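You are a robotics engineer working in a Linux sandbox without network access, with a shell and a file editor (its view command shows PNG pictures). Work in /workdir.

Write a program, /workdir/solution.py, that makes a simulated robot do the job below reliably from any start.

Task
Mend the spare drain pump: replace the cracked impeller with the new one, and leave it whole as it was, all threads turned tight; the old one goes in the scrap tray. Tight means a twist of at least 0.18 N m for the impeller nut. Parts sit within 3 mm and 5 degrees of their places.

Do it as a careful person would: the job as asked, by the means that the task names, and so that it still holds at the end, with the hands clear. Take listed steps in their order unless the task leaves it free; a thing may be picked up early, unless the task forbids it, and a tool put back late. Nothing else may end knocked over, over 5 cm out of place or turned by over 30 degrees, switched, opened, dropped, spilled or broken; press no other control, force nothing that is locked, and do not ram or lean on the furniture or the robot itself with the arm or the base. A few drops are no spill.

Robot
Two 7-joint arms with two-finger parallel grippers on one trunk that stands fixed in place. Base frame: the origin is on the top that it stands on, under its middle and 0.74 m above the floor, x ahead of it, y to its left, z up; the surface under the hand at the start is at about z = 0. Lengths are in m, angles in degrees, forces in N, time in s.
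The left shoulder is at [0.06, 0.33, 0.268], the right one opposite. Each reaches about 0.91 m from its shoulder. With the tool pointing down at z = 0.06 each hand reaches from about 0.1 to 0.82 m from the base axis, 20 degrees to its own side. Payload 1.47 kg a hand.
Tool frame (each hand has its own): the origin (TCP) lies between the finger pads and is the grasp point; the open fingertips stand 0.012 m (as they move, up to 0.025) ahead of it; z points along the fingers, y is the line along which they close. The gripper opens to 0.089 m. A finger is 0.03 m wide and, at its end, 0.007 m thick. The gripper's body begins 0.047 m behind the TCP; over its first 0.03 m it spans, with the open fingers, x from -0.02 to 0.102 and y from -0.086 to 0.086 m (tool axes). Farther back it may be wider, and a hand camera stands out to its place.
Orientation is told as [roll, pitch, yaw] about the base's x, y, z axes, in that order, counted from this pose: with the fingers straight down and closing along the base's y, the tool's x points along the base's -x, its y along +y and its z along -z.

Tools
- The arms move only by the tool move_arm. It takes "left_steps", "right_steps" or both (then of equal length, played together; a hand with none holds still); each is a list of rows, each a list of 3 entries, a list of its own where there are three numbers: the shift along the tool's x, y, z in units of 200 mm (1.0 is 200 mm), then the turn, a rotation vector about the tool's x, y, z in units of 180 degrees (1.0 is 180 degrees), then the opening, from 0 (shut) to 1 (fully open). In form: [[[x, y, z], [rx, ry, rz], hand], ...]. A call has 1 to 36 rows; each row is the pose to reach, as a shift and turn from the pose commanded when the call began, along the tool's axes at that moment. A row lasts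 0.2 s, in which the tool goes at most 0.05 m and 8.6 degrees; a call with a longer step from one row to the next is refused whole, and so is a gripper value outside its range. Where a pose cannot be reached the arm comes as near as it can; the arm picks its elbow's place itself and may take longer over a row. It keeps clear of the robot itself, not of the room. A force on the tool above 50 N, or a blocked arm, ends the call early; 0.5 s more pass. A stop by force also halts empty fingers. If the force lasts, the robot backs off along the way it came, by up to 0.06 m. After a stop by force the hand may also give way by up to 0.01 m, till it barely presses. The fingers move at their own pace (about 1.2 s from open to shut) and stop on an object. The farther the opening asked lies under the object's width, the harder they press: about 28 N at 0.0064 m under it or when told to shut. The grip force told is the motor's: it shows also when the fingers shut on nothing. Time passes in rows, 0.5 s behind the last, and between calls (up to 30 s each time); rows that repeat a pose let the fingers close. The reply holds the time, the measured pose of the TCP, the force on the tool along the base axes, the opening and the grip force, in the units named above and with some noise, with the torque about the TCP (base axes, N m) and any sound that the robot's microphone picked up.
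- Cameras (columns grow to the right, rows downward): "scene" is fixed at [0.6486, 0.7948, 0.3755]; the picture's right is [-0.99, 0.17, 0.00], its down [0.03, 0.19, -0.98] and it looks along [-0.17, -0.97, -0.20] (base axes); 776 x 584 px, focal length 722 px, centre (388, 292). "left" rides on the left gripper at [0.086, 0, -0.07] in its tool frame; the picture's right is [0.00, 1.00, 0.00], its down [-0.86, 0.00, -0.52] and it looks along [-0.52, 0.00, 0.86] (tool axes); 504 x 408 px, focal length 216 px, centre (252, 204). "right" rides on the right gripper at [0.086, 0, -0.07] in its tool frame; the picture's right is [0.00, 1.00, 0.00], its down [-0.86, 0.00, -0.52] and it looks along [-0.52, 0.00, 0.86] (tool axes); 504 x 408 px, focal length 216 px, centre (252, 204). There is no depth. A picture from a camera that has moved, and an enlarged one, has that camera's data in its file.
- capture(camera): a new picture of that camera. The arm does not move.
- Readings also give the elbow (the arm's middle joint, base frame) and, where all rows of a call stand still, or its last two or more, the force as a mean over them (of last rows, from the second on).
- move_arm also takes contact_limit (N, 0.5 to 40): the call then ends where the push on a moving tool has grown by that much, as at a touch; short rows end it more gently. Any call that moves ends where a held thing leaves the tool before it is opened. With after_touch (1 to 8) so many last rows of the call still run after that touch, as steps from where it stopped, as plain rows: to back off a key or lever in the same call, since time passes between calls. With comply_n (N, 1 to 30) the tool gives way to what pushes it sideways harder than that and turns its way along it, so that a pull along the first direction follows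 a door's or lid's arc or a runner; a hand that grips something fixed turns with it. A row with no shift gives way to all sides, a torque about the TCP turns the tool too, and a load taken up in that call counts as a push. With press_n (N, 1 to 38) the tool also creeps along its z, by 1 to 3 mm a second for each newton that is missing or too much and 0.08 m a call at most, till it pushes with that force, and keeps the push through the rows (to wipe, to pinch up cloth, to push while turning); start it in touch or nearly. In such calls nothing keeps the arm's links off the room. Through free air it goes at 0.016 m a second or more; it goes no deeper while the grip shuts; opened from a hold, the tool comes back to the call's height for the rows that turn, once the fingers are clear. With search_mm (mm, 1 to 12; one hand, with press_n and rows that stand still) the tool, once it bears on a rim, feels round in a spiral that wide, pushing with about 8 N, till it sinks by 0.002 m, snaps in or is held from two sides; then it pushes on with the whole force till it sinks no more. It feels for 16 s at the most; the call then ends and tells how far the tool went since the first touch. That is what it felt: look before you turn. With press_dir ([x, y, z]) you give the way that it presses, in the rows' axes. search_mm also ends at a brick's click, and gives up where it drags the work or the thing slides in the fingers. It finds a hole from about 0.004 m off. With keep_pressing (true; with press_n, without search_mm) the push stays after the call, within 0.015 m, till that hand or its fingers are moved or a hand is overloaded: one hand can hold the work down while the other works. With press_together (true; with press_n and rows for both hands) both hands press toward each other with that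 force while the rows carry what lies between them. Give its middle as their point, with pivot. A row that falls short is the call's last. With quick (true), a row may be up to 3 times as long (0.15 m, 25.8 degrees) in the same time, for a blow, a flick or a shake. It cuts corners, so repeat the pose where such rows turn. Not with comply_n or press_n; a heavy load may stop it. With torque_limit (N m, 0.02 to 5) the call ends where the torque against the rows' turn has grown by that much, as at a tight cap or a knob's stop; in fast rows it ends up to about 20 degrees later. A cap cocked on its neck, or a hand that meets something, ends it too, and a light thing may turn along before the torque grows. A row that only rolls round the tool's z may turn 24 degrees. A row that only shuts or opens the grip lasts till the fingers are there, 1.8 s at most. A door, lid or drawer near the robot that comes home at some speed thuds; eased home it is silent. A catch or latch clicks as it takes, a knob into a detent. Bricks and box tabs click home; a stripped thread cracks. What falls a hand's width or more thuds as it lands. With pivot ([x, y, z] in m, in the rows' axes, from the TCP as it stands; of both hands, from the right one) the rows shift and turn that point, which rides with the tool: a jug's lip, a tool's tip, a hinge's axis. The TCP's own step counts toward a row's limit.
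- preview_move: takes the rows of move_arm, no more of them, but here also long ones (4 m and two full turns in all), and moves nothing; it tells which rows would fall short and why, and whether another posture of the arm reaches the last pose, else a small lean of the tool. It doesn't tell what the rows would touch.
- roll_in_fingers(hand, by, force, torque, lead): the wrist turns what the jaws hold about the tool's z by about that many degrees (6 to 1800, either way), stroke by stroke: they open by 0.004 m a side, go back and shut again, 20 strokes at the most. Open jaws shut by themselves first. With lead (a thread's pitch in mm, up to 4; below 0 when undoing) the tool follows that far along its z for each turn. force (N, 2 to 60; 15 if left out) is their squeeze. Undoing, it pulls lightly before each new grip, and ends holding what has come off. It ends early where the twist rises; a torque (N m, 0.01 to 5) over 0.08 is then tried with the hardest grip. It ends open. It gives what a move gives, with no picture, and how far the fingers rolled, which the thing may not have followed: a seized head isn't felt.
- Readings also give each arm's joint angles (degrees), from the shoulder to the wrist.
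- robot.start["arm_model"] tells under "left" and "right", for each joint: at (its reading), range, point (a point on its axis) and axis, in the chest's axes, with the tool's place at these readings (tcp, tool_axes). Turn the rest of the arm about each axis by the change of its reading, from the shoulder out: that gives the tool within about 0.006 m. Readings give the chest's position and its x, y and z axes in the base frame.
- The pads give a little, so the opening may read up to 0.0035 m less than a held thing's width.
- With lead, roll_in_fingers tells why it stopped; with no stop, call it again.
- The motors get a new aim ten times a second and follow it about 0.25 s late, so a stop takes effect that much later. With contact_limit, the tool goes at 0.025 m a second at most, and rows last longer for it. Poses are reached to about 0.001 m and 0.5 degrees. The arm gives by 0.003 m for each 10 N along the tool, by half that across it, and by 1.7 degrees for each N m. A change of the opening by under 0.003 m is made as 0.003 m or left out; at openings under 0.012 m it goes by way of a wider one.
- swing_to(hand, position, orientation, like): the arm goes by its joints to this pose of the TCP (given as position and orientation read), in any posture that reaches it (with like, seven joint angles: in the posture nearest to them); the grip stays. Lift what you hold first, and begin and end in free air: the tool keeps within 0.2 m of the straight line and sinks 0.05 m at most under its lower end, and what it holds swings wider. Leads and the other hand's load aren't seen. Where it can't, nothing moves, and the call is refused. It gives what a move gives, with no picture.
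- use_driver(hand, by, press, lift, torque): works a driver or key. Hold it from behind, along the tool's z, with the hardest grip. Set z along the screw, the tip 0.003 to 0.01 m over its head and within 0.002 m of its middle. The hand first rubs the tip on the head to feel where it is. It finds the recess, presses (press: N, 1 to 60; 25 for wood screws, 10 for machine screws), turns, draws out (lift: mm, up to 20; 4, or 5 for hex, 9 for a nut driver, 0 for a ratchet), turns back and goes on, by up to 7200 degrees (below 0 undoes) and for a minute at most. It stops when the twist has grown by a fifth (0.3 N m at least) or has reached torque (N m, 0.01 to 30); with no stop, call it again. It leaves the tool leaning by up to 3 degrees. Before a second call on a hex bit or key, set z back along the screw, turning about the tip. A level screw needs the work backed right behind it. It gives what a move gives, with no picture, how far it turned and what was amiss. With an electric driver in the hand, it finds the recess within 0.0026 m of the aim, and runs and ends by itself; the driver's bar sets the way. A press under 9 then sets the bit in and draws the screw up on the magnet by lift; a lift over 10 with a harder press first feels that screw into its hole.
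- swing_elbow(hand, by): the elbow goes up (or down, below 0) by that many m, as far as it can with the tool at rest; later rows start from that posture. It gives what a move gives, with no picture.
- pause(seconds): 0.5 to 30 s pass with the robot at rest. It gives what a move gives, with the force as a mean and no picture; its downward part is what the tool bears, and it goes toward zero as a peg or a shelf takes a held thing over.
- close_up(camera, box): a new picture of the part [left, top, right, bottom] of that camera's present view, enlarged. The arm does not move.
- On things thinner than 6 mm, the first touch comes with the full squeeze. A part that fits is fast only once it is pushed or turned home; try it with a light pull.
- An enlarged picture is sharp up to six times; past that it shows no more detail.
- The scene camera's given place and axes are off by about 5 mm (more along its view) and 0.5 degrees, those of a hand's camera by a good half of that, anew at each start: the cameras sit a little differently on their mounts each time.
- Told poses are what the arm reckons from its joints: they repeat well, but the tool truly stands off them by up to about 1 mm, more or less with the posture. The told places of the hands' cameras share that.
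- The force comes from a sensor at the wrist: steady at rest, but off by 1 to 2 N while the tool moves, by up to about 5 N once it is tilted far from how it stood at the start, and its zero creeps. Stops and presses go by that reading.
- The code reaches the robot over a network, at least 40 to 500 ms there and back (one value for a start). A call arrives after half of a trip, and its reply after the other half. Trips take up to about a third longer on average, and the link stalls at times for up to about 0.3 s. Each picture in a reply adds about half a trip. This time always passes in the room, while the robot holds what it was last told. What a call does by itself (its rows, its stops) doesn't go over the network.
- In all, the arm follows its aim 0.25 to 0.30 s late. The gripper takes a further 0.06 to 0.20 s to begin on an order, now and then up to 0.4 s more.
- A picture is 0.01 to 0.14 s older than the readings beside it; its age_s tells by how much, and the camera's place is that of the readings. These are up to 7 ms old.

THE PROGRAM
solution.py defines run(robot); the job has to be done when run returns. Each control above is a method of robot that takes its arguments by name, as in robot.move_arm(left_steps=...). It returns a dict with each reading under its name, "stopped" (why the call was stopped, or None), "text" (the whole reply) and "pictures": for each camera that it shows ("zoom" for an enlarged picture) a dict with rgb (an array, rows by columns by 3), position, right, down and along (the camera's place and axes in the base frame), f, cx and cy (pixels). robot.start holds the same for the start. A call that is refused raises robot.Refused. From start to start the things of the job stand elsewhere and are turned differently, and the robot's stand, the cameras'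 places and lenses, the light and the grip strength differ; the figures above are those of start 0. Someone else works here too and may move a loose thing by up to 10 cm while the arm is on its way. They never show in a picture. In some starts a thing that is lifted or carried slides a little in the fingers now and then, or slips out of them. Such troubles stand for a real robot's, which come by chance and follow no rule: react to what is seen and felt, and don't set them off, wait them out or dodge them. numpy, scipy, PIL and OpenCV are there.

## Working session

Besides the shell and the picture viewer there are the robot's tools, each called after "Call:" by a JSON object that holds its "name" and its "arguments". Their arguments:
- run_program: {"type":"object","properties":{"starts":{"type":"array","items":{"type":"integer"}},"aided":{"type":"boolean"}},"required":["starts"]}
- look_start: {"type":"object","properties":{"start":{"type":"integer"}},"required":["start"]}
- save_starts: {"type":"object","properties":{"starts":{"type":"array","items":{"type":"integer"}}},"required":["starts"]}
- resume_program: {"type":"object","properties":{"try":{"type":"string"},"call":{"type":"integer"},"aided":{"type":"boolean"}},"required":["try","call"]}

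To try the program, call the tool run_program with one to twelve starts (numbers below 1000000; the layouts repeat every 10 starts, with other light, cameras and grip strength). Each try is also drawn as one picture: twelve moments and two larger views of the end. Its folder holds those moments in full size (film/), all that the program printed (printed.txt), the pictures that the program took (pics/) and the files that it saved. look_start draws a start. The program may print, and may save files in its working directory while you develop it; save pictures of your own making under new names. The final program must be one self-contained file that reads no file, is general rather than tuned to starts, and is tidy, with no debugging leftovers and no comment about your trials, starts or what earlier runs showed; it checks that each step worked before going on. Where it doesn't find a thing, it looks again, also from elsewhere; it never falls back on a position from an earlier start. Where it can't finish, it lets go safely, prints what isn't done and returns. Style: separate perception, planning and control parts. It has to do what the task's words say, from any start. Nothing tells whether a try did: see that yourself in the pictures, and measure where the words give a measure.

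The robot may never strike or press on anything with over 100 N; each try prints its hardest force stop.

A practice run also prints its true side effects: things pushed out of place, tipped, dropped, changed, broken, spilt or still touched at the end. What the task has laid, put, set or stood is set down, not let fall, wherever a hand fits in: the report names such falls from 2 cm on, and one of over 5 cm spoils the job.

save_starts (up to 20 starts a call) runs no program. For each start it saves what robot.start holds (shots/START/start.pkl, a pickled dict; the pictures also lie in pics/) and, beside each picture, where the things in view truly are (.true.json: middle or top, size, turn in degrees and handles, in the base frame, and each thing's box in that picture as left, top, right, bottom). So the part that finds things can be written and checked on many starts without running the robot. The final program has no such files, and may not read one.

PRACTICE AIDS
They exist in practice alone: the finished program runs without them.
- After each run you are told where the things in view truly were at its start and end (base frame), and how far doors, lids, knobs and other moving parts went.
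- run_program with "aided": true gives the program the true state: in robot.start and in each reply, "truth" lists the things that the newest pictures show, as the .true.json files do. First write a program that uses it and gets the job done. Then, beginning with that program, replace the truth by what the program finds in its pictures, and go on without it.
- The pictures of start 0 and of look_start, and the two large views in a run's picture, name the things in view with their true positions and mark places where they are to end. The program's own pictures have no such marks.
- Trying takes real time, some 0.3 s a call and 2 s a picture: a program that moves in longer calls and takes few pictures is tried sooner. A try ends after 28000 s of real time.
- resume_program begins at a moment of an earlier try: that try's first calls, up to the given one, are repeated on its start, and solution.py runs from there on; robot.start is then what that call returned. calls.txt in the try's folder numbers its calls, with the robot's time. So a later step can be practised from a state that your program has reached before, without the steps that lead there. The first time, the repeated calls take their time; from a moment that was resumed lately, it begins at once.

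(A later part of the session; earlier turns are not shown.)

```bash
cd /workdir; cat src/c_planning.py
```

```text
# ======================================================================================
# Planning: obstacles, grasps, places to put things and the ways between them
# ======================================================================================

SHOULDERS = {"left": np.array([0.06, 0.33]), "right": np.array([0.06, -0.33])}
HANDEDNESS = {"left": 1.0, "right": -1.0}
REACH = (0.26, 0.74)
HOVER = 0.06
CEILING = 0.40


def box(place, size, shift=(0.0, 0.0, 0.0)):
    """A convex solid is a list of planes (outward normal, offset)."""
    axes = turn("z", place[3])
    middle = place[:3] + axes @ shift + UP * size[2] / 2
    return np.array([[*(sign * normal), sign * normal @ middle + length / 2]
                     for normal, length in zip(axes.T, size) for sign in (1, -1)])


def column(centre, radius, low, high):
    sides = [[*heading(a), 0.0, heading(a) @ centre[:2] + radius] for a in range(0, 360, 30)]
    return np.array(sides + [[0, 0, 1, high], [0, 0, -1, -low]])


def easel(place):
    depth, _, height = LEAFLET_SIZE
    front = np.append(heading(place[3]), 0.0)
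    normal = (front * height + UP * depth * 0.8) / np.hypot(height, depth * 0.8)
    return np.vstack([box(place, LEAFLET_SIZE), [*normal, normal @ (place[:3] + front * depth / 2)]])


def hand_spheres(opening):
    """The hand as spheres (x, y, z, radius) in the tool frame; the first four are the fingertips."""
    tip, half = tip_reach(opening), opening / 2
    spheres = [(x, s * (half + 0.004), tip - 0.006, 0.006) for x in (-0.008, 0.008) for s in (-1, 1)]
    for s in (-1, 1):
        spheres += [(0, s * (half + 0.006), tip - 0.022, 0.014), (0, s * (half + 0.010), tip - 0.046, 0.018),
                    (0, s * (0.035 + opening / 3), -0.066, 0.022), (0, s * 0.025, -0.090, 0.040),
                    (0, s * 0.020, -0.130, 0.042)]
    spheres += [(0, 0, -0.180, 0.046), (0, 0, -0.240, 0.050), (0.086, 0, -0.075, 0.027), (0.060, 0, -0.110, 0.025)]
    return np.array(spheres)


def load_spheres(hold):
    part = hold.part
    axes = tool_axes([0, 0, 0, 0, hold.lean])
    radius = min(0.015, part.height / 2)
    ring = [(*((part.radius - radius) * heading(a)), radius) for a in range(0, 360, 30)] + [(0, 0, radius)]
    return np.column_stack([hold.offset + np.array(ring) @ axes, np.full(len(ring), radius)])


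def between(poses, step=0.02, angle=10.0):
    """The poses, with others filled in between them."""
    filled = [poses[0]]
    for a, b in zip(poses, poses[1:]):
        count = int(np.ceil(max(np.linalg.norm(b[:3] - a[:3]) / step, np.abs(b[3:] - a[3:]).max() / angle, 1)))
        filled += [a + (b - a) * k / count for k in range(1, count + 1)]
    return filled


class Planner:
    def __init__(self, bench, side):
        self.bench = bench
        self.side = side
        self.shoulder = SHOULDERS[side]

    def solids(self, without=None):
        bench, origin = self.bench, np.zeros(4)
        other = SHOULDERS["right" if self.side == "left" else "left"]
        solids = [column(origin, 0.052, 0, 0.10), box(origin, (0.165, 0.07, 0.045), (-0.005, 0, 0.075)),
                  column([-0.015, 0], 0.03, 0, 0.3), column([-0.055, 0], 0.045, 0.3, 0.8),
                  column(self.shoulder, 0.075, 0, 0.7), column(other, 0.064, 0, 0.012), column(other, 0.048, 0, 0.6)]
        if bench.pump is not None:
            outlet = bench.pump[:2] + 0.105 * heading(bench.pump[3] - 135)
            solids += [box(bench.pump, (0.18, 0.20, 0.012)), box(bench.pump, (0.09, 0.17, 0.09)),
                       box(bench.pump, (0.04, 0.05, 0.035), (-0.07, 0.07, 0)),
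                       column(bench.pump, 0.072, 0, CASING_TOP), column(bench.pump, 0.01, 0, 0.16),
                       column(outlet, 0.024, 0.09, CASING_TOP)]
        if bench.tray is not None:
            depth, length, height = TRAY_SIZE
            for s in (-0.5, 0.5):
                solids += [box(bench.tray, (0.006, length, height), (s * (depth - 0.006), 0, 0)),
                           box(bench.tray, (depth, 0.006, height), (0, s * (length - 0.006), 0))]
        if bench.leaflet is not None:
            solids.append(easel(bench.leaflet))
        for part, place in bench.places.items():
            if part != without:
                solids += [column(place, part.radius, place[2], place[2] + part.boss),
                           column(place, part.width / 2, place[2], place[2] + part.height)]
        return solids

    def gaps(self, poses, spheres, solids):
        """For each pose, the least distance from the spheres and the wrist to the solids."""
        poses = np.asarray(poses)
        axes = Rotation.from_euler("z", poses[:, 3:4], degrees=True).as_matrix() @ FINGERS_DOWN \
            @ Rotation.from_euler("y", poses[:, 4:5], degrees=True).as_matrix()
        points = poses[:, None, :3] + np.einsum("pij,sj->psi", axes, spheres[:, :3])
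        wrist = poses[:, :3] - 0.247 * axes[:, :, 2]
        inward = self.shoulder - wrist[:, :2]
        wrist[:, :2] += 0.076 * inward / np.linalg.norm(inward, axis=1, keepdims=True)
        points = np.concatenate([points, wrist[:, None]], axis=1)
        radii = np.append(spheres[:, 3], 0.05)
        distances = np.min([(points @ planes[:, :3].T - planes[:, 3]).max(axis=2) for planes in solids], axis=0)
        return (distances - radii).min(axis=1)

    def easy_yaw(self, point):
        """The hand's yaw over a point at which the last joint is in the middle of its range."""
        return bearing(point[:2] - self.shoulder) + 180.0 * HANDEDNESS[self.side]

    def eased(self, pose, period=360.0):
        """The like pose whose yaw is easiest on the wrist."""
        easy = self.easy_yaw(pose)
        return moved(pose, yaw=easy + wrap(pose[3] - easy, period) - pose[3])

    def route(self, start, goal, opening, hold=None):
        """Up, across at the least height that is clear (by a bend if need be), and down."""
        spheres = hand_spheres(opening)
        if hold:
            spheres = np.vstack([spheres, load_spheres(hold)])
        solids = self.solids(hold.part if hold else None)
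        ends = self.gaps([start, goal], spheres, solids).min()
        wanted = float(np.clip(ends - 0.002, 0.004, 0.025))
        along = goal[:2] - start[:2]
        across = np.array([-along[1], along[0]]) / max(np.linalg.norm(along), 1e-6)
        floor = max(start[2], goal[2])
        options = sorted(((height, bend) for height in np.arange(floor, max(floor, CEILING) + 0.001, 0.02)
                          for bend in (0, 0.05, -0.05, 0.1, -0.1, 0.16, -0.16)),
                         key=lambda option: 2 * option[0] + 1.5 * abs(option[1]))
        best = (-np.inf, None)
        for height, bend in options:
            middle = moved((start + goal) / 2, *(bend * across))
            level = [moved(pose, z=height - pose[2]) for pose in ([start, middle, goal] if bend else [start, goal])]
            gap = self.gaps(between([start] + level + [goal]), spheres, solids).min()
            if gap >= wanted:
                return level + [goal]
            best = max(best, (gap, level + [goal]), key=lambda found: found[0])
        return best[1]

    @staticmethod
    def grasp(part, place, yaw, lean=0.0):
        """The pose that takes a part by its boss. Leant, it holds the boss nearer the fingertips' lower corner."""
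        pose = np.array([*place[:3], yaw, lean])
        axes = tool_axes(pose)
        slope = np.radians(lean)
        aside = np.sign(lean) * 0.006
        contact = place[:3] + UP * (part.boss + 0.007 * abs(np.sin(slope)))
        pose[:3] = contact + aside * axes[:, 0] - tip_reach(part.width) * axes[:, 2]
        return pose

    def grasps(self, part, place, yaws, liked):
        """Grasps that are clear of other things, the likeliest first."""
        spheres, solids = hand_spheres(part.width + 0.022), self.solids(part)
        found = []
        for lean in (0, 12, -12, 20, -20, 28, -28):
            for yaw in yaws:
                pose = self.eased(self.grasp(part, place, yaw, lean))
                way = between([pose, backed(pose, HOVER), moved(backed(pose, HOVER), z=0.2)])
                gap = min(self.gaps(way, spheres[4:], solids).min(), self.gaps(way, spheres, solids).min() + 0.01)
                if gap > 0.005:
                    cost = abs(lean) / 6 + abs(wrap(yaw - liked)) / 120 + abs(pose[3] - self.easy_yaw(pose)) / 150
                    found.append((cost - 100 * min(gap, 0.05), pose))
        return [pose for _, pose in sorted(found, key=lambda item: item[0])]

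    def spots(self, hold, yaw):
        """Places on the bare top for a held part, the likeliest first."""
        part, room = hold.part, self.bench.room
        distance = np.linalg.norm(room[:, :2] - self.shoulder, axis=1)
        room = room[(room[:, 2] > part.radius + 0.012) & (distance > REACH[0]) & (distance < REACH[1])]
        if not len(room):
            return []
        places = np.column_stack([room[:, :2], np.zeros(len(room)), np.full(len(room), yaw)])
        poses = np.array([hold.pose_for(place) for place in places])
        solids = self.solids(part)
        hand = np.min([self.gaps(poses + [0, 0, z, 0, 0], hand_spheres(part.width + 0.022), solids)
                       for z in (0, 0.06, 0.12, 0.18)], axis=0)
        load = np.min([self.gaps(poses + [0, 0, z, 0, 0], load_spheres(hold), solids) for z in (-0.008, 0.09)], axis=0)
        gap = np.minimum(np.minimum(hand, load), room[:, 2] - part.radius + 0.01)
        cost = np.linalg.norm(room[:, :2] - self.bench.pump[:2], axis=1) - 12 * np.minimum(gap, 0.035)
        chosen = []
        for index in np.argsort(cost):
            if gap[index] > 0.012 and all(np.linalg.norm(places[index, :2] - other[:2]) > 0.04 for other in chosen):
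                chosen.append(places[index])
        return chosen
```

```bash
cd /workdir; cat src/d_control.py; cat util.py; cat sheet.py last.sh; nproc; free -g
```

```text
# ======================================================================================
# Control: one arm
# ======================================================================================

ROW_LIMIT = 36
FAST, SLOW, CREEP = 0.045, 0.004, 0.0015     # m to a row
GIVE = 0.0003                                # m that the arm gives for each N along the tool


class Arm:
    """Moves an arm through poses in the base frame and keeps its latest readings."""

    def __init__(self, robot, side):
        self.robot = robot
        self.side = side
        self.reading = robot.start
        self.opening = self.width
        self.pose = np.zeros(5)
        self.error = np.zeros(5)
        self.pose = self.measured()

    def read(self, name):
        return np.array(self.reading[f"{self.side}_{name}"])

    @property
    def width(self):
        return float(self.read("opening"))

    @property
    def force(self):
        return self.read("wrist_force")

    @property
    def twist(self):
        return float(self.read("ft_torque")[2])

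    def measured(self):
        axes = Rotation.from_euler("xyz", self.read("orientation"), degrees=True).as_matrix() @ FINGERS_DOWN
        yaw = self.pose[3] + wrap(bearing(axes[:, 1]) - 90 - self.pose[3])
        level = tool_axes([0, 0, 0, yaw, 0])
        lean = np.degrees(np.arctan2(axes[:, 2] @ level[:, 0], axes[:, 2] @ level[:, 2]))
        return np.array([*self.read("position"), yaw, lean])

    def steps(self, stops, step):
        """(pose, opening) for each row. A stop is a pose, or an opening for the fingers."""
        pose, opening, steps = self.pose, self.opening, []
        for stop in stops:
            if np.isscalar(stop):
                opening = stop
                steps.append((pose, opening))
                continue
            change = stop - pose
            only_rolls = np.abs(change[:3]).max() < 1e-9 and pose[4] == stop[4] == 0
            count = int(np.ceil(max(np.linalg.norm(change[:3]) / step,
                                    np.hypot(*change[3:]) / (23.5 if only_rolls else 7.5), 1)))
            steps += [(pose + change * k / count, opening) for k in range(1, count + 1)]
            pose = stop
        return steps

    def rows(self, steps):
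        """The rows of one call, and the error that is left. The first shift also takes up the known error."""
        origin = self.pose + self.error
        origin_axes, error = tool_axes(origin), self.error
        rows, last = [], np.zeros(3)
        for pose, opening in steps:
            if np.abs(pose[:3] - self.pose[:3]).max() > 1e-9:
                error = np.zeros(5)
            aim = pose + error
            vector = Rotation.from_matrix(origin_axes.T @ tool_axes(aim)).as_rotvec() / np.pi
            if np.linalg.norm(vector - last) > 1:
                axis = last / np.linalg.norm(last) if np.linalg.norm(vector) < 1e-6 else vector / np.linalg.norm(vector)
                vector = min((vector + 2 * k * axis for k in (-1, 0, 1)), key=lambda v: np.linalg.norm(v - last))
            last = vector
            shift = origin_axes.T @ (aim[:3] - origin[:3]) / 0.2
            rows.append([shift.tolist(), vector.tolist(), float(np.clip(opening / FULL_OPENING, 0, 1))])
        return rows, error

    def take_in(self, reading, steps, error, loose=False):
        """Note a reply; true if all rows were done. `loose` tells that the call chose its own end."""
        self.reading = reading
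        done = not reading["stopped"] and "out of reach" not in reading["text"]
        if not done:
            now = self.read("position")
            steps = [min(steps[::-1], key=lambda step: np.linalg.norm(step[0][:3] - now)
                         + 1e-5 * abs(wrap(step[0][3] - self.measured()[3])))]
        self.pose, self.opening = steps[-1]
        off = self.measured() - self.pose
        if done and not loose:
            self.error = error + (0.3 * (off - error) if np.linalg.norm(self.force) < 2.5 else 0.0)
        else:
            off[:3] -= self.force * [GIVE / 2, GIVE / 2, GIVE]
            real = np.abs(off) > [0.001, 0.001, 0.0, 1.0, 1.0]
            self.pose = self.pose + np.where(real, off, 0.0)
            self.error = np.where(real, 0.0, error)
        return done

    def run(self, steps, **options):
        for first in range(0, len(steps), ROW_LIMIT):
            call = steps[first:first + ROW_LIMIT]
            rows, error = self.rows(call)
            reading = self.robot.move_arm(**{f"{self.side}_steps": rows}, **options)
            if not self.take_in(reading, call, error, loose="press_n" in options):
                return False
        return True

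    def go(self, *stops, step=FAST, **options):
        """Go through the stops; false if something ended the move early."""
        return self.run(self.steps(stops, step), **options)

    def can_reach(self, poses):
        steps = [(pose, self.opening) for pose in between([self.pose, *poses], 0.2, 90.0)[1:]]
        try:
            return "every row is in reach" in self.robot.preview_move(**{f"{self.side}_steps": self.rows(steps)[0]})["text"]
        except self.robot.Refused:
            return False

    def raise_elbow(self):
        self.reading = self.robot.swing_elbow(hand=self.side, by=0.3)

    def picture(self, point=None, radius=None):
        """The hand camera's whole view, or a close-up of the ball round a point."""
        if point is not None:
            frame = close_up_frame(self.measured(), point, radius)
            if frame:
                return self.robot.close_up(camera=self.side, box=frame)["pictures"]["zoom"]
        return self.robot.capture(camera=self.side)["pictures"][self.side]


def close_up_frame(pose, point, radius):
    """The part of a hand camera's picture that holds the ball round a point, if that is worth enlarging."""
    seen = turn("y", 31.0) @ (tool_axes(pose).T @ (point[:3] - pose[:3]) - [0.086, 0.0, -0.07])
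    if seen[2] < radius:
        return None
    size = np.array([504.0, 408.0])
    middle = size / 2 + 216.0 * np.array([seen[1], -seen[0]]) / seen[2]
    half = np.maximum(216.0 * radius / seen[2], 36.0) * size / size[1]
    if half[1] > 180:
        return None
    middle = np.clip(middle, half, size - half)
    return [int(v) for v in (*np.ceil(middle - half), *np.floor(middle + half))]


def go_together(robot, ways):
    """Move both arms at once, each through its own stops."""
    steps = {arm: arm.steps(stops, FAST) for arm, stops in ways.items()}
    count = max(len(own) for own in steps.values())
    done = True
    for first in range(0, count, ROW_LIMIT):
        calls = {arm: (own + own[-1:] * count)[:count][first:first + ROW_LIMIT] for arm, own in steps.items()}
        rows = {arm: arm.rows(call) for arm, call in calls.items()}
        reading = robot.move_arm(**{f"{arm.side}_steps": own for arm, (own, _) in rows.items()})
        done = all([arm.take_in(reading, calls[arm], rows[arm][1]) for arm in ways])
        if not done:
            break
    return done
import pickle, json, numpy as np, cv2
from PIL import Image
np.set_printoptions(precision=4,suppress=True,linewidth=150)
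def start(s): return pickle.load(open(f'/workdir/shots/{s}/start.pkl','rb'))
def load(path):
    c=json.load(open(path.replace('.png','.json')))
    c={k:np.array(v) if isinstance(v,list) else v for k,v in c.items()}
    c['rgb']=np.array(Image.open(path).convert('RGB')); return c
def back(c,u,v,z):
    d=c['along']+c['right']*(u-c['cx'])/c['f']+c['down']*(v-c['cy'])/c['f']
    return c['position']+d*(z-c['position'][2])/d[2]
def proj(c,P):
    d=np.asarray(P)-c['position']; z=d@c['along']
    return np.stack([c['cx']+c['f']*(d@c['right'])/z,c['cy']+c['f']*(d@c['down'])/z],-1)
def ortho(c,z,x0,x1,y0,y1,res):
    X,Y=np.meshgrid(np.arange(x1,x0,-res),np.arange(y1,y0,-res),indexing='ij')
    uv=proj(c,np.stack([X,Y,np.full_like(X,z)],-1)).astype(np.float32)-0.5
    return cv2.remap(c['rgb'],uv[...,0],uv[...,1],cv2.INTER_LINEAR)
def truth(s):
    th={}
    for c in ['scene','left','right']:
        for t in json.load(open(f'/workdir/shots/{s}/pics/000_{c}.true.json'))['things']: th[t['name']]=t
    return th
import sys
from PIL import Image, ImageDraw
def sheet(files,out,cols=3,scale=1.0):
    ims=[Image.open(f).convert('RGB') for f in files]
    w=int(max(i.width for i in ims)*scale);h=int(max(i.height for i in ims)*scale)
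    rows=(len(ims)+cols-1)//cols
    S=Image.new('RGB',(w*cols,h*rows))
    for k,(i,f) in enumerate(zip(ims,files)):
        i=i.resize((int(i.width*scale),int(i.height*scale)),Image.LANCZOS)
        ImageDraw.Draw(i).text((3,3),'/'.join(f.split('/')[-3:]).replace('pics/',''),fill=(255,255,0))
        S.paste(i,((k%cols)*w,(k//cols)*h))
    S.save(out)
if __name__=='__main__':
    sheet(sys.argv[4:],sys.argv[1],int(sys.argv[2]),float(sys.argv[3]))
#!/bin/bash
# last.sh N cols scale : sheet of the last N pictures of the newest run
d=$(ls -d runs/* | tail -1); python3 sheet.py pics/s.png ${2:-3} ${3:-0.8} $(ls $d/pics/*.png | grep -v 000_ | tail -$1); echo $d; tail -2 $d/calls.txt
2
               total        used        free      shared  buff/cache   available
Mem:               3           0           3           0           0           3
Swap:              0           0           0
```

View /workdir/start0/pics/000_scene.png

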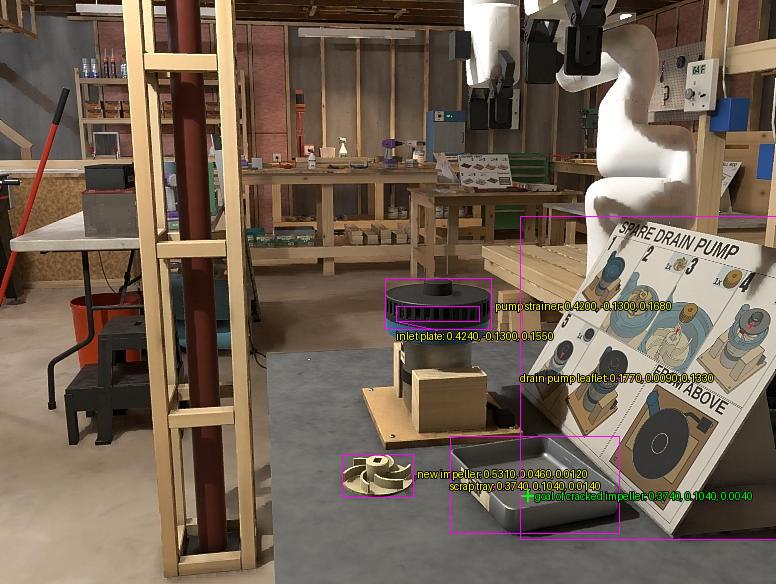

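```bash
cd /workdir; cat lib0.py; cat exp.py | head -80; ls runs; ls runs/016_start5 runs/016_start5/pics; cat shots/5/pics/000_scene.true.json | head -c 2500
```

```text
import numpy as np, pickle
from scipy.spatial.transform import Rotation as Rot
np.set_printoptions(precision=4,suppress=True,linewidth=150)
R0=np.diag([-1.,1,-1])
def rot(o): return Rot.from_euler('xyz',o,degrees=True).as_matrix()@R0
def down(yaw): return rot([0,0,yaw])
def row(p0,Ra,p,Rb,g=1):
    return [list(map(float,Ra.T@(np.array(p)-p0)/0.2)), list(map(float,Rot.from_matrix(Ra.T@Rb).as_rotvec()/np.pi)), float(g)]
class Bot:
    def __init__(s,robot):
        s.robot=robot; s.r=dict(robot.start); s.g={'left':1.,'right':1.}
    def upd(s,r,h,tag=''):
        s.r.update(r)
        extra=[l for l in r['text'].split('\n') if not l.startswith(('left_','right_','chest','time_s','stopped in','stops so')) and 'joints allow' not in l]
        print(tag,r.get('time_s'),r[h+'_position'],r[h+'_orientation'],'F',r[h+'_wrist_force'],'T',r[h+'_ft_torque'],'o',r[h+'_opening'],r[h+'_finger_force'],'q',[round(a) for a in r[h+'_joint angles']],(r['stopped'] or '')[:70].replace('(left hand): the force on the tool changed by as muc',''),extra or '')
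        return r
    def pose(s,h): return np.array(s.r[h+'_position']),rot(s.r[h+'_orientation'])
    def move(s,h,p=None,R=None,g=None,step=0.03,turn=8,hold=0,tag='move',**kw):
        p0,Ra=s.pose(h)
        p=p0 if p is None else np.array(p,float); R=Ra if R is None else R
        if g is not None: s.g[h]=g
        rv=Rot.from_matrix(Ra.T@R).as_rotvec()
        n=int(max(1,np.ceil(np.linalg.norm(p-p0)/step),np.ceil(np.degrees(np.linalg.norm(rv))/turn)))
        rows=[row(p0,Ra,p0+(p-p0)*k/n,Ra@Rot.from_rotvec(rv*k/n).as_matrix(),s.g[h]) for k in range(1,n+1)]
        rows+=[rows[-1]]*hold
        assert len(rows)<=36
        return s.upd(s.robot.move_arm(**{h+'_steps':rows},**kw),h,tag)
    def by(s,h,d,**kw): return s.move(h,s.pose(h)[0]+d,**kw)
    def grip(s,h,g): return s.move(h,g=g,hold=3,tag='grip')
    def shot(s,cam,pt=None,rad=0.05):
        if pt is None: return s.robot.capture(camera=cam)['pictures'][cam]
        c=s.camera(cam); d=np.array(pt)-c['position']; z=d@c['along']
        u=c['cx']+c['f']*(d@c['right'])/z; v=c['cy']+c['f']*(d@c['down'])/z; w=c['f']*rad/z
        W,H=2*c['cx'],2*c['cy']
        return s.robot.close_up(camera=cam,box=[int(max(0,u-w*W/H)),int(max(0,v-w)),int(min(W,u+w*W/H)),int(min(H,v+w))])['pictures']['zoom']
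    def camera(s,cam):
        if cam=='scene':
            if not hasattr(s,'sc'): s.sc=s.robot.start['pictures'].get('scene') or s.shot('scene')
            return s.sc
        p,R=s.pose(cam)
        return dict(position=p+R@[0.086,0,-0.07],right=R@[0,1,0],down=R@[-0.857,0,-0.516],along=R@[-0.516,0,0.857],f=216.2,cx=252,cy=204)
def tr(robot,h,*names):
    r=robot.capture(camera=h)
    print([(t['name'],t['centre'],t['yaw'],t['tilt']) for t in r['truth'] if any(n in t['name'] for n in names) and 'centre' in t])
def spin(b,h,deg,per=23.9,hold=0,**kw):
    n=int(np.ceil(abs(deg)/per))
    rows=[[[0,0,0],[0,0,deg*k/n/180],b.g[h]] for k in range(1,n+1)]
    return b.upd(b.robot.move_arm(**{h+'_steps':rows+[rows[-1]]*hold},**kw),h,'spin%d'%deg)
def stroke(b,h,deg,dz,**kw):
    n=int(np.ceil(abs(deg)/23.9))
    rows=[[[0,0,dz/0.2],[0,0,0],b.g[h]]]+[[[0,0,dz/0.2],[0,0,deg*k/n/180],b.g[h]] for k in range(1,n+1)]
    return b.upd(b.robot.move_arm(**{h+'_steps':rows},**kw),h,'stroke%d'%deg)
def run(robot):
    b=Bot(robot);h='left';b.g[h]=0
    c=np.array([0.1306,0.0802,0])
    spin(b,h,174)
    b.upd(robot.swing_elbow(hand=h,by=0.2),h,'elbow')
    b.move(h,c+[0,0,0.21],down(235))
    b.move(h,c+[0.001,0,0.195],down(235),hold=1)
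    b.move(h,c+[0.001,0,0.178],down(235),step=0.003,contact_limit=4)
    tr(robot,h,'nut')
    for i in range(12):
        r=stroke(b,h,240,0.0012,torque_limit=0.1)
        if i<2 or r['stopped']: tr(robot,h,'nut')
        if r['stopped']: break
        z=b.pose(h)[0][2]
        b.move(h,g=0.38,tag='open')
        spin(b,h,-240)
        b.move(h,c+[0,0,z],down(235),tag='ctr')
        b.move(h,g=0,tag='shut')
    for i in range(6):
        r=spin(b,h,5,per=2.5,hold=2)
        if abs(r['left_ft_torque'][2])>0.3: break
    tr(robot,h,'nut')
002_start1
003_start1
004_start3
005_start15
006_start5
007_start5
008_start5
009_start5
010_start5
011_start5
012_start13
012_start3
013_start13
013_start3
014_start5
015_start5
016_start5
runs/016_start5:
calls.txt
film
film.png
pics
printed.txt
solution.py

runs/016_start5/pics:
103_left.json
103_left.png
105_left.json
105_left.png
112_left.json
112_left.png
157_left.json
157_left.png
161_left.json
161_left.png
{"time_s": 0.0, "things": [{"name": "new impeller", "centre": [0.0, -0.17, 0.012], "size": [0.08, 0.08, 0.024], "yaw": 152.0, "tilt": 0, "foot_top_z": [0.0, 0.024], "box": [455, 437, 514, 479]}, {"name": "inlet plate", "centre": [0.126, 0.08, 0.155], "size": [0.112, 0.121, 0.025], "yaw": -90.0, "tilt": 0, "foot_top_z": [0.142, 0.167], "box": [220, 386, 310, 410]}, {"name": "pump strainer", "centre": [0.13, 0.08, 0.168], "size": [0.141, 0.141, 0.048], "yaw": -90.0, "tilt": 0, "foot_top_z": [0.144, 0.192], "box": [203, 341, 325, 420]}, {"name": "scrap tray inside", "top": [0.191, -0.151, 0.004], "size": [0.144, 0.124], "yaw": -102.0}, {"name": "drain pump leaflet", "centre": [0.424, -0.006, 0.133], "size": [0.42, 0.193, 0.265], "yaw": -83.0, "tilt": 0, "foot_top_z": [0.0, 0.265], "box": [83, 196, 356, 462]}]}
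```

```bash
cd /workdir; for d in runs/00[6-9]_start5 runs/01[0-1]_start5 runs/01[4-6]_start5; do echo $d $(ls $d/pics/*.png | xargs -n1 basename | grep -v 000_ | tr '\n' ' '); done; python3 sheet.py pics/s.png 5 0.6 $(ls runs/00[6-9]_start5/pics/*.png | grep -v 000_ | grep -v scene| head -25)
```

```text
runs/006_start5 004_left.png 005_zoom.png 007_left.png 011_left.png 015_zoom.png
runs/007_start5 024_left.png 027_left.png 028_zoom.png 029_scene.png 030_zoom.png 032_left.png 033_zoom.png
runs/008_start5 039_left.png 043_scene.png 044_zoom.png 053_zoom.png 057_zoom.png 058_zoom.png 061_zoom.png
runs/009_start5 065_zoom.png 068_scene.png 069_zoom.png 070_left.png 073_zoom.png 074_left.png 077_zoom.png 078_left.png 081_zoom.png 082_left.png
runs/010_start5 083_left.png 087_left.png 088_scene.png 089_zoom.png 091_zoom.png 092_zoom.png
runs/011_start5 094_left.png 096_zoom.png
runs/014_start5 106_zoom.png 112_zoom.png 113_scene.png 114_zoom.png 115_zoom.png
runs/015_start5 134_zoom.png 135_scene.png
runs/016_start5 103_left.png 105_left.png 112_left.png 157_left.png 161_left.png
```

View /workdir/pics/s.png

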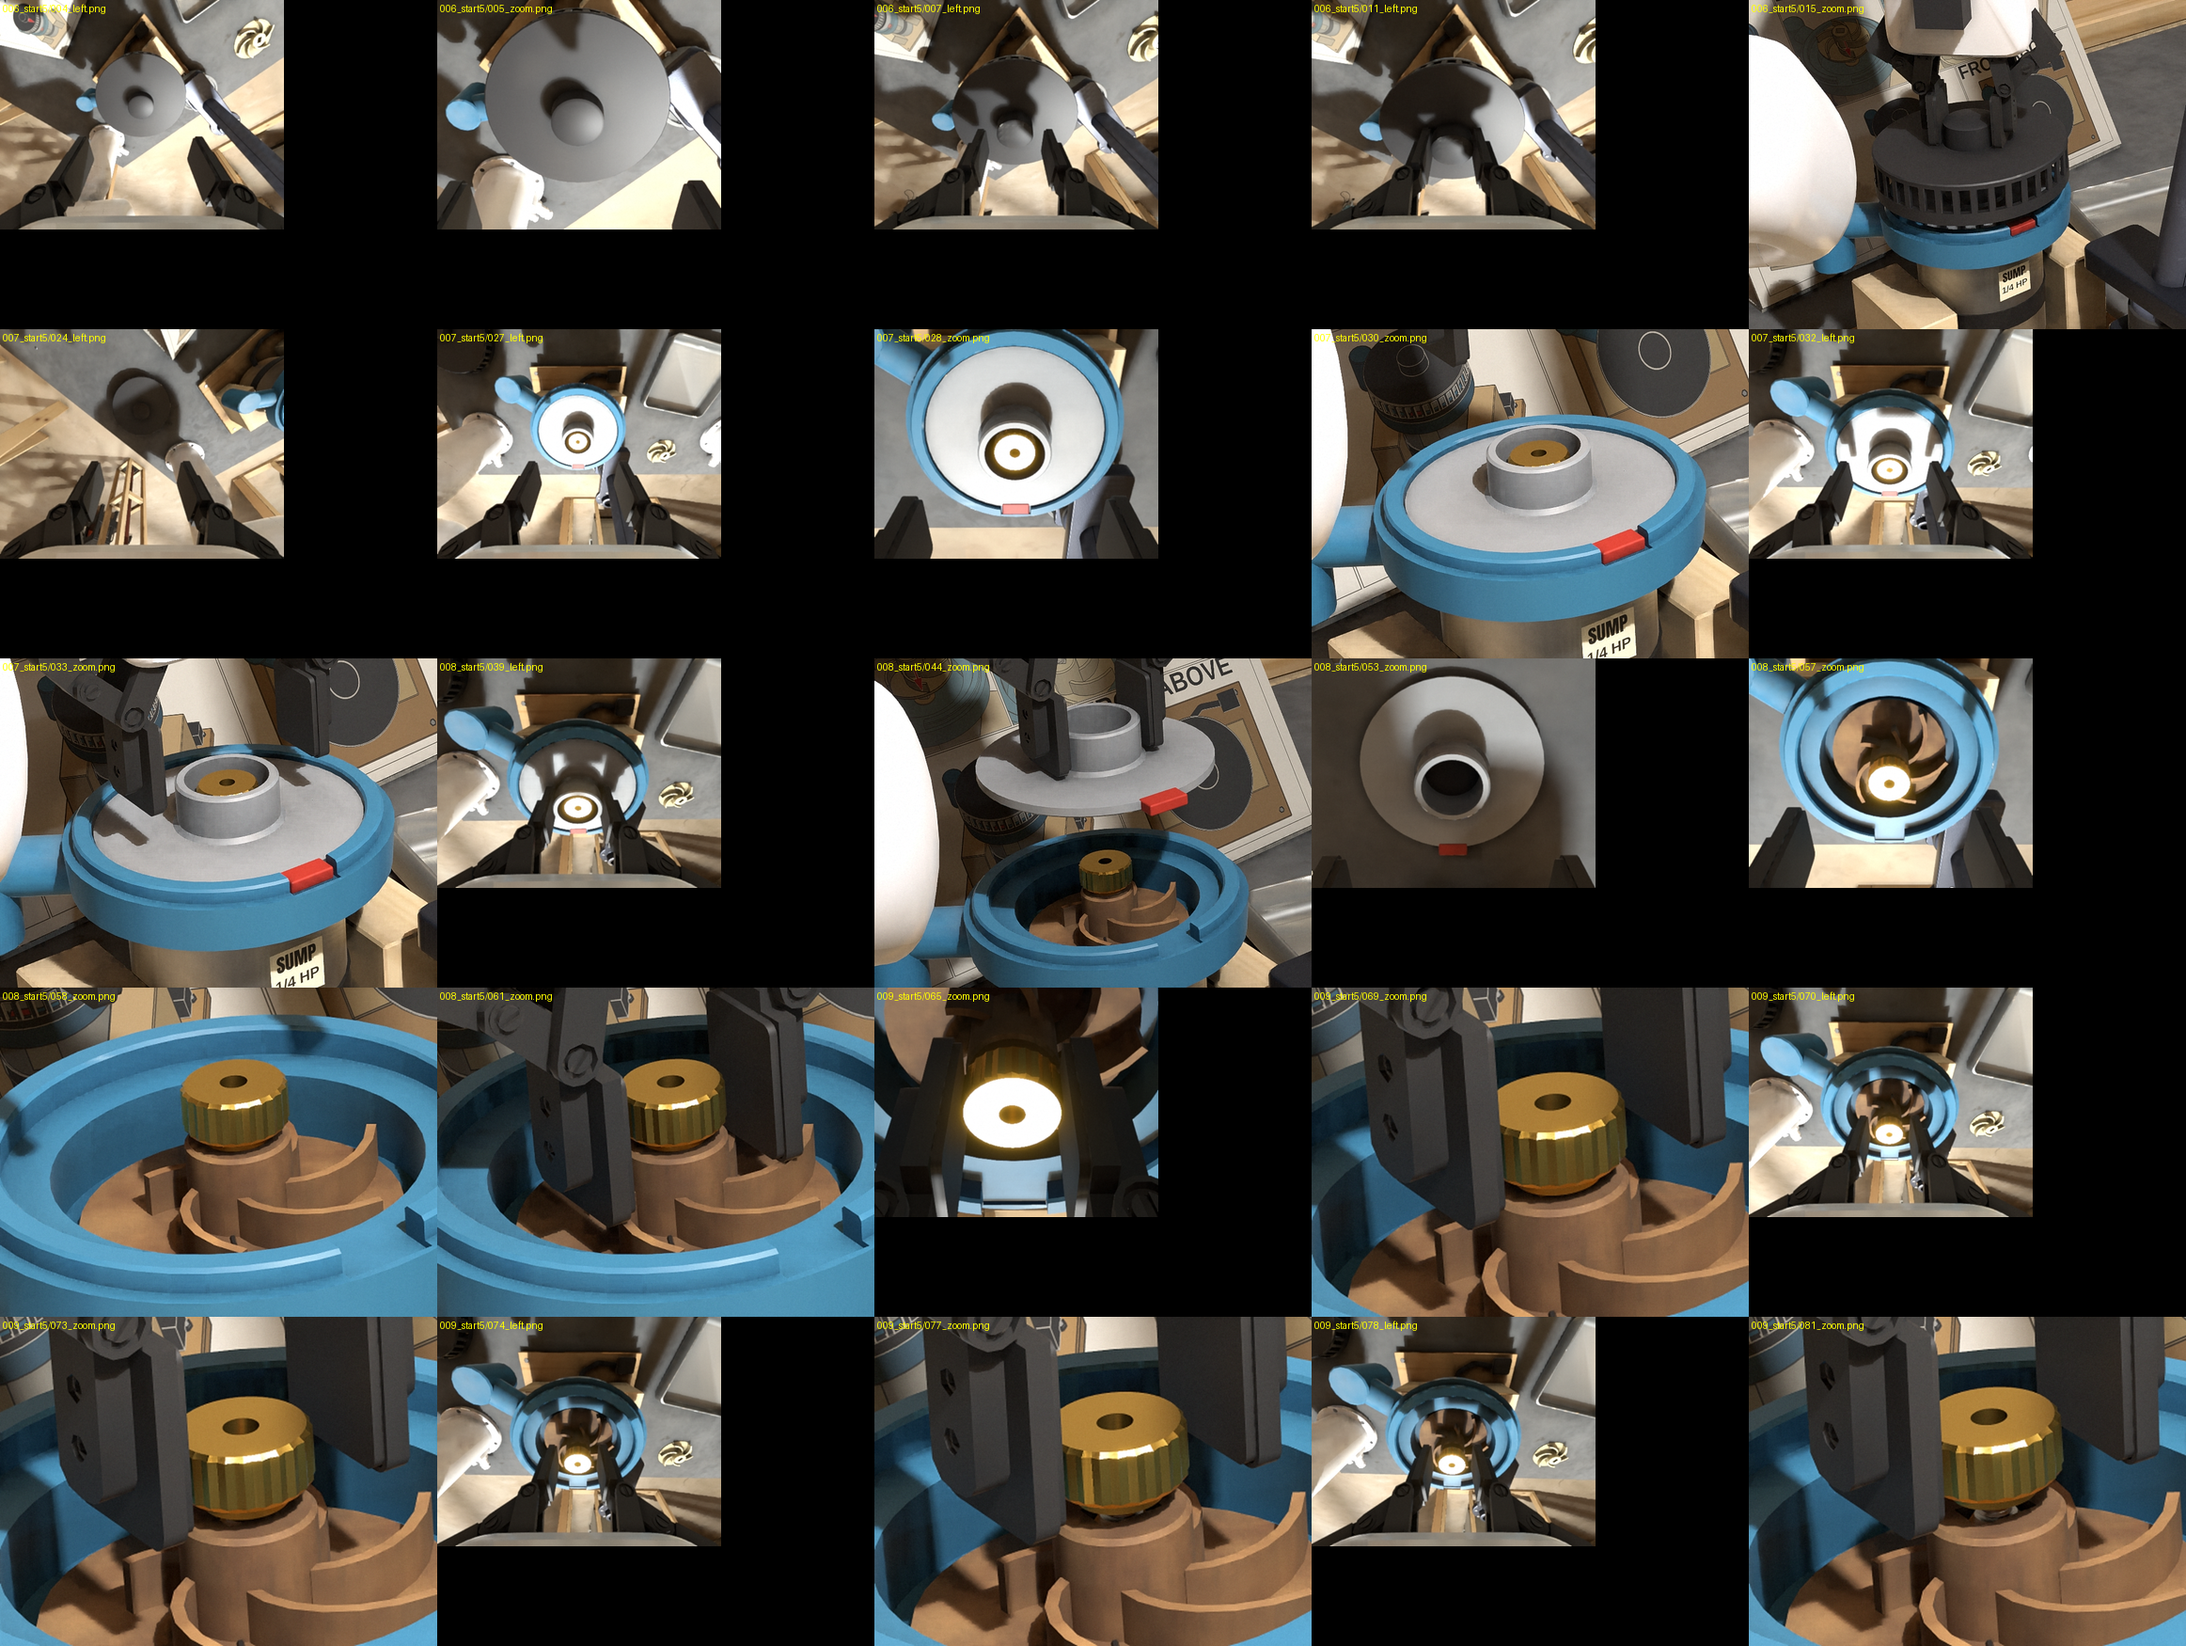

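```bash
cd /workdir; python3 sheet.py pics/s.png 4 0.6 runs/010_start5/pics/{083_left,087_left,089_zoom,091_zoom,092_zoom}.png runs/011_start5/pics/{094_left,096_zoom}.png runs/014_start5/pics/{106_zoom,112_zoom,114_zoom,115_zoom}.png runs/015_start5/pics/134_zoom.png
```

```text
(no output)
```

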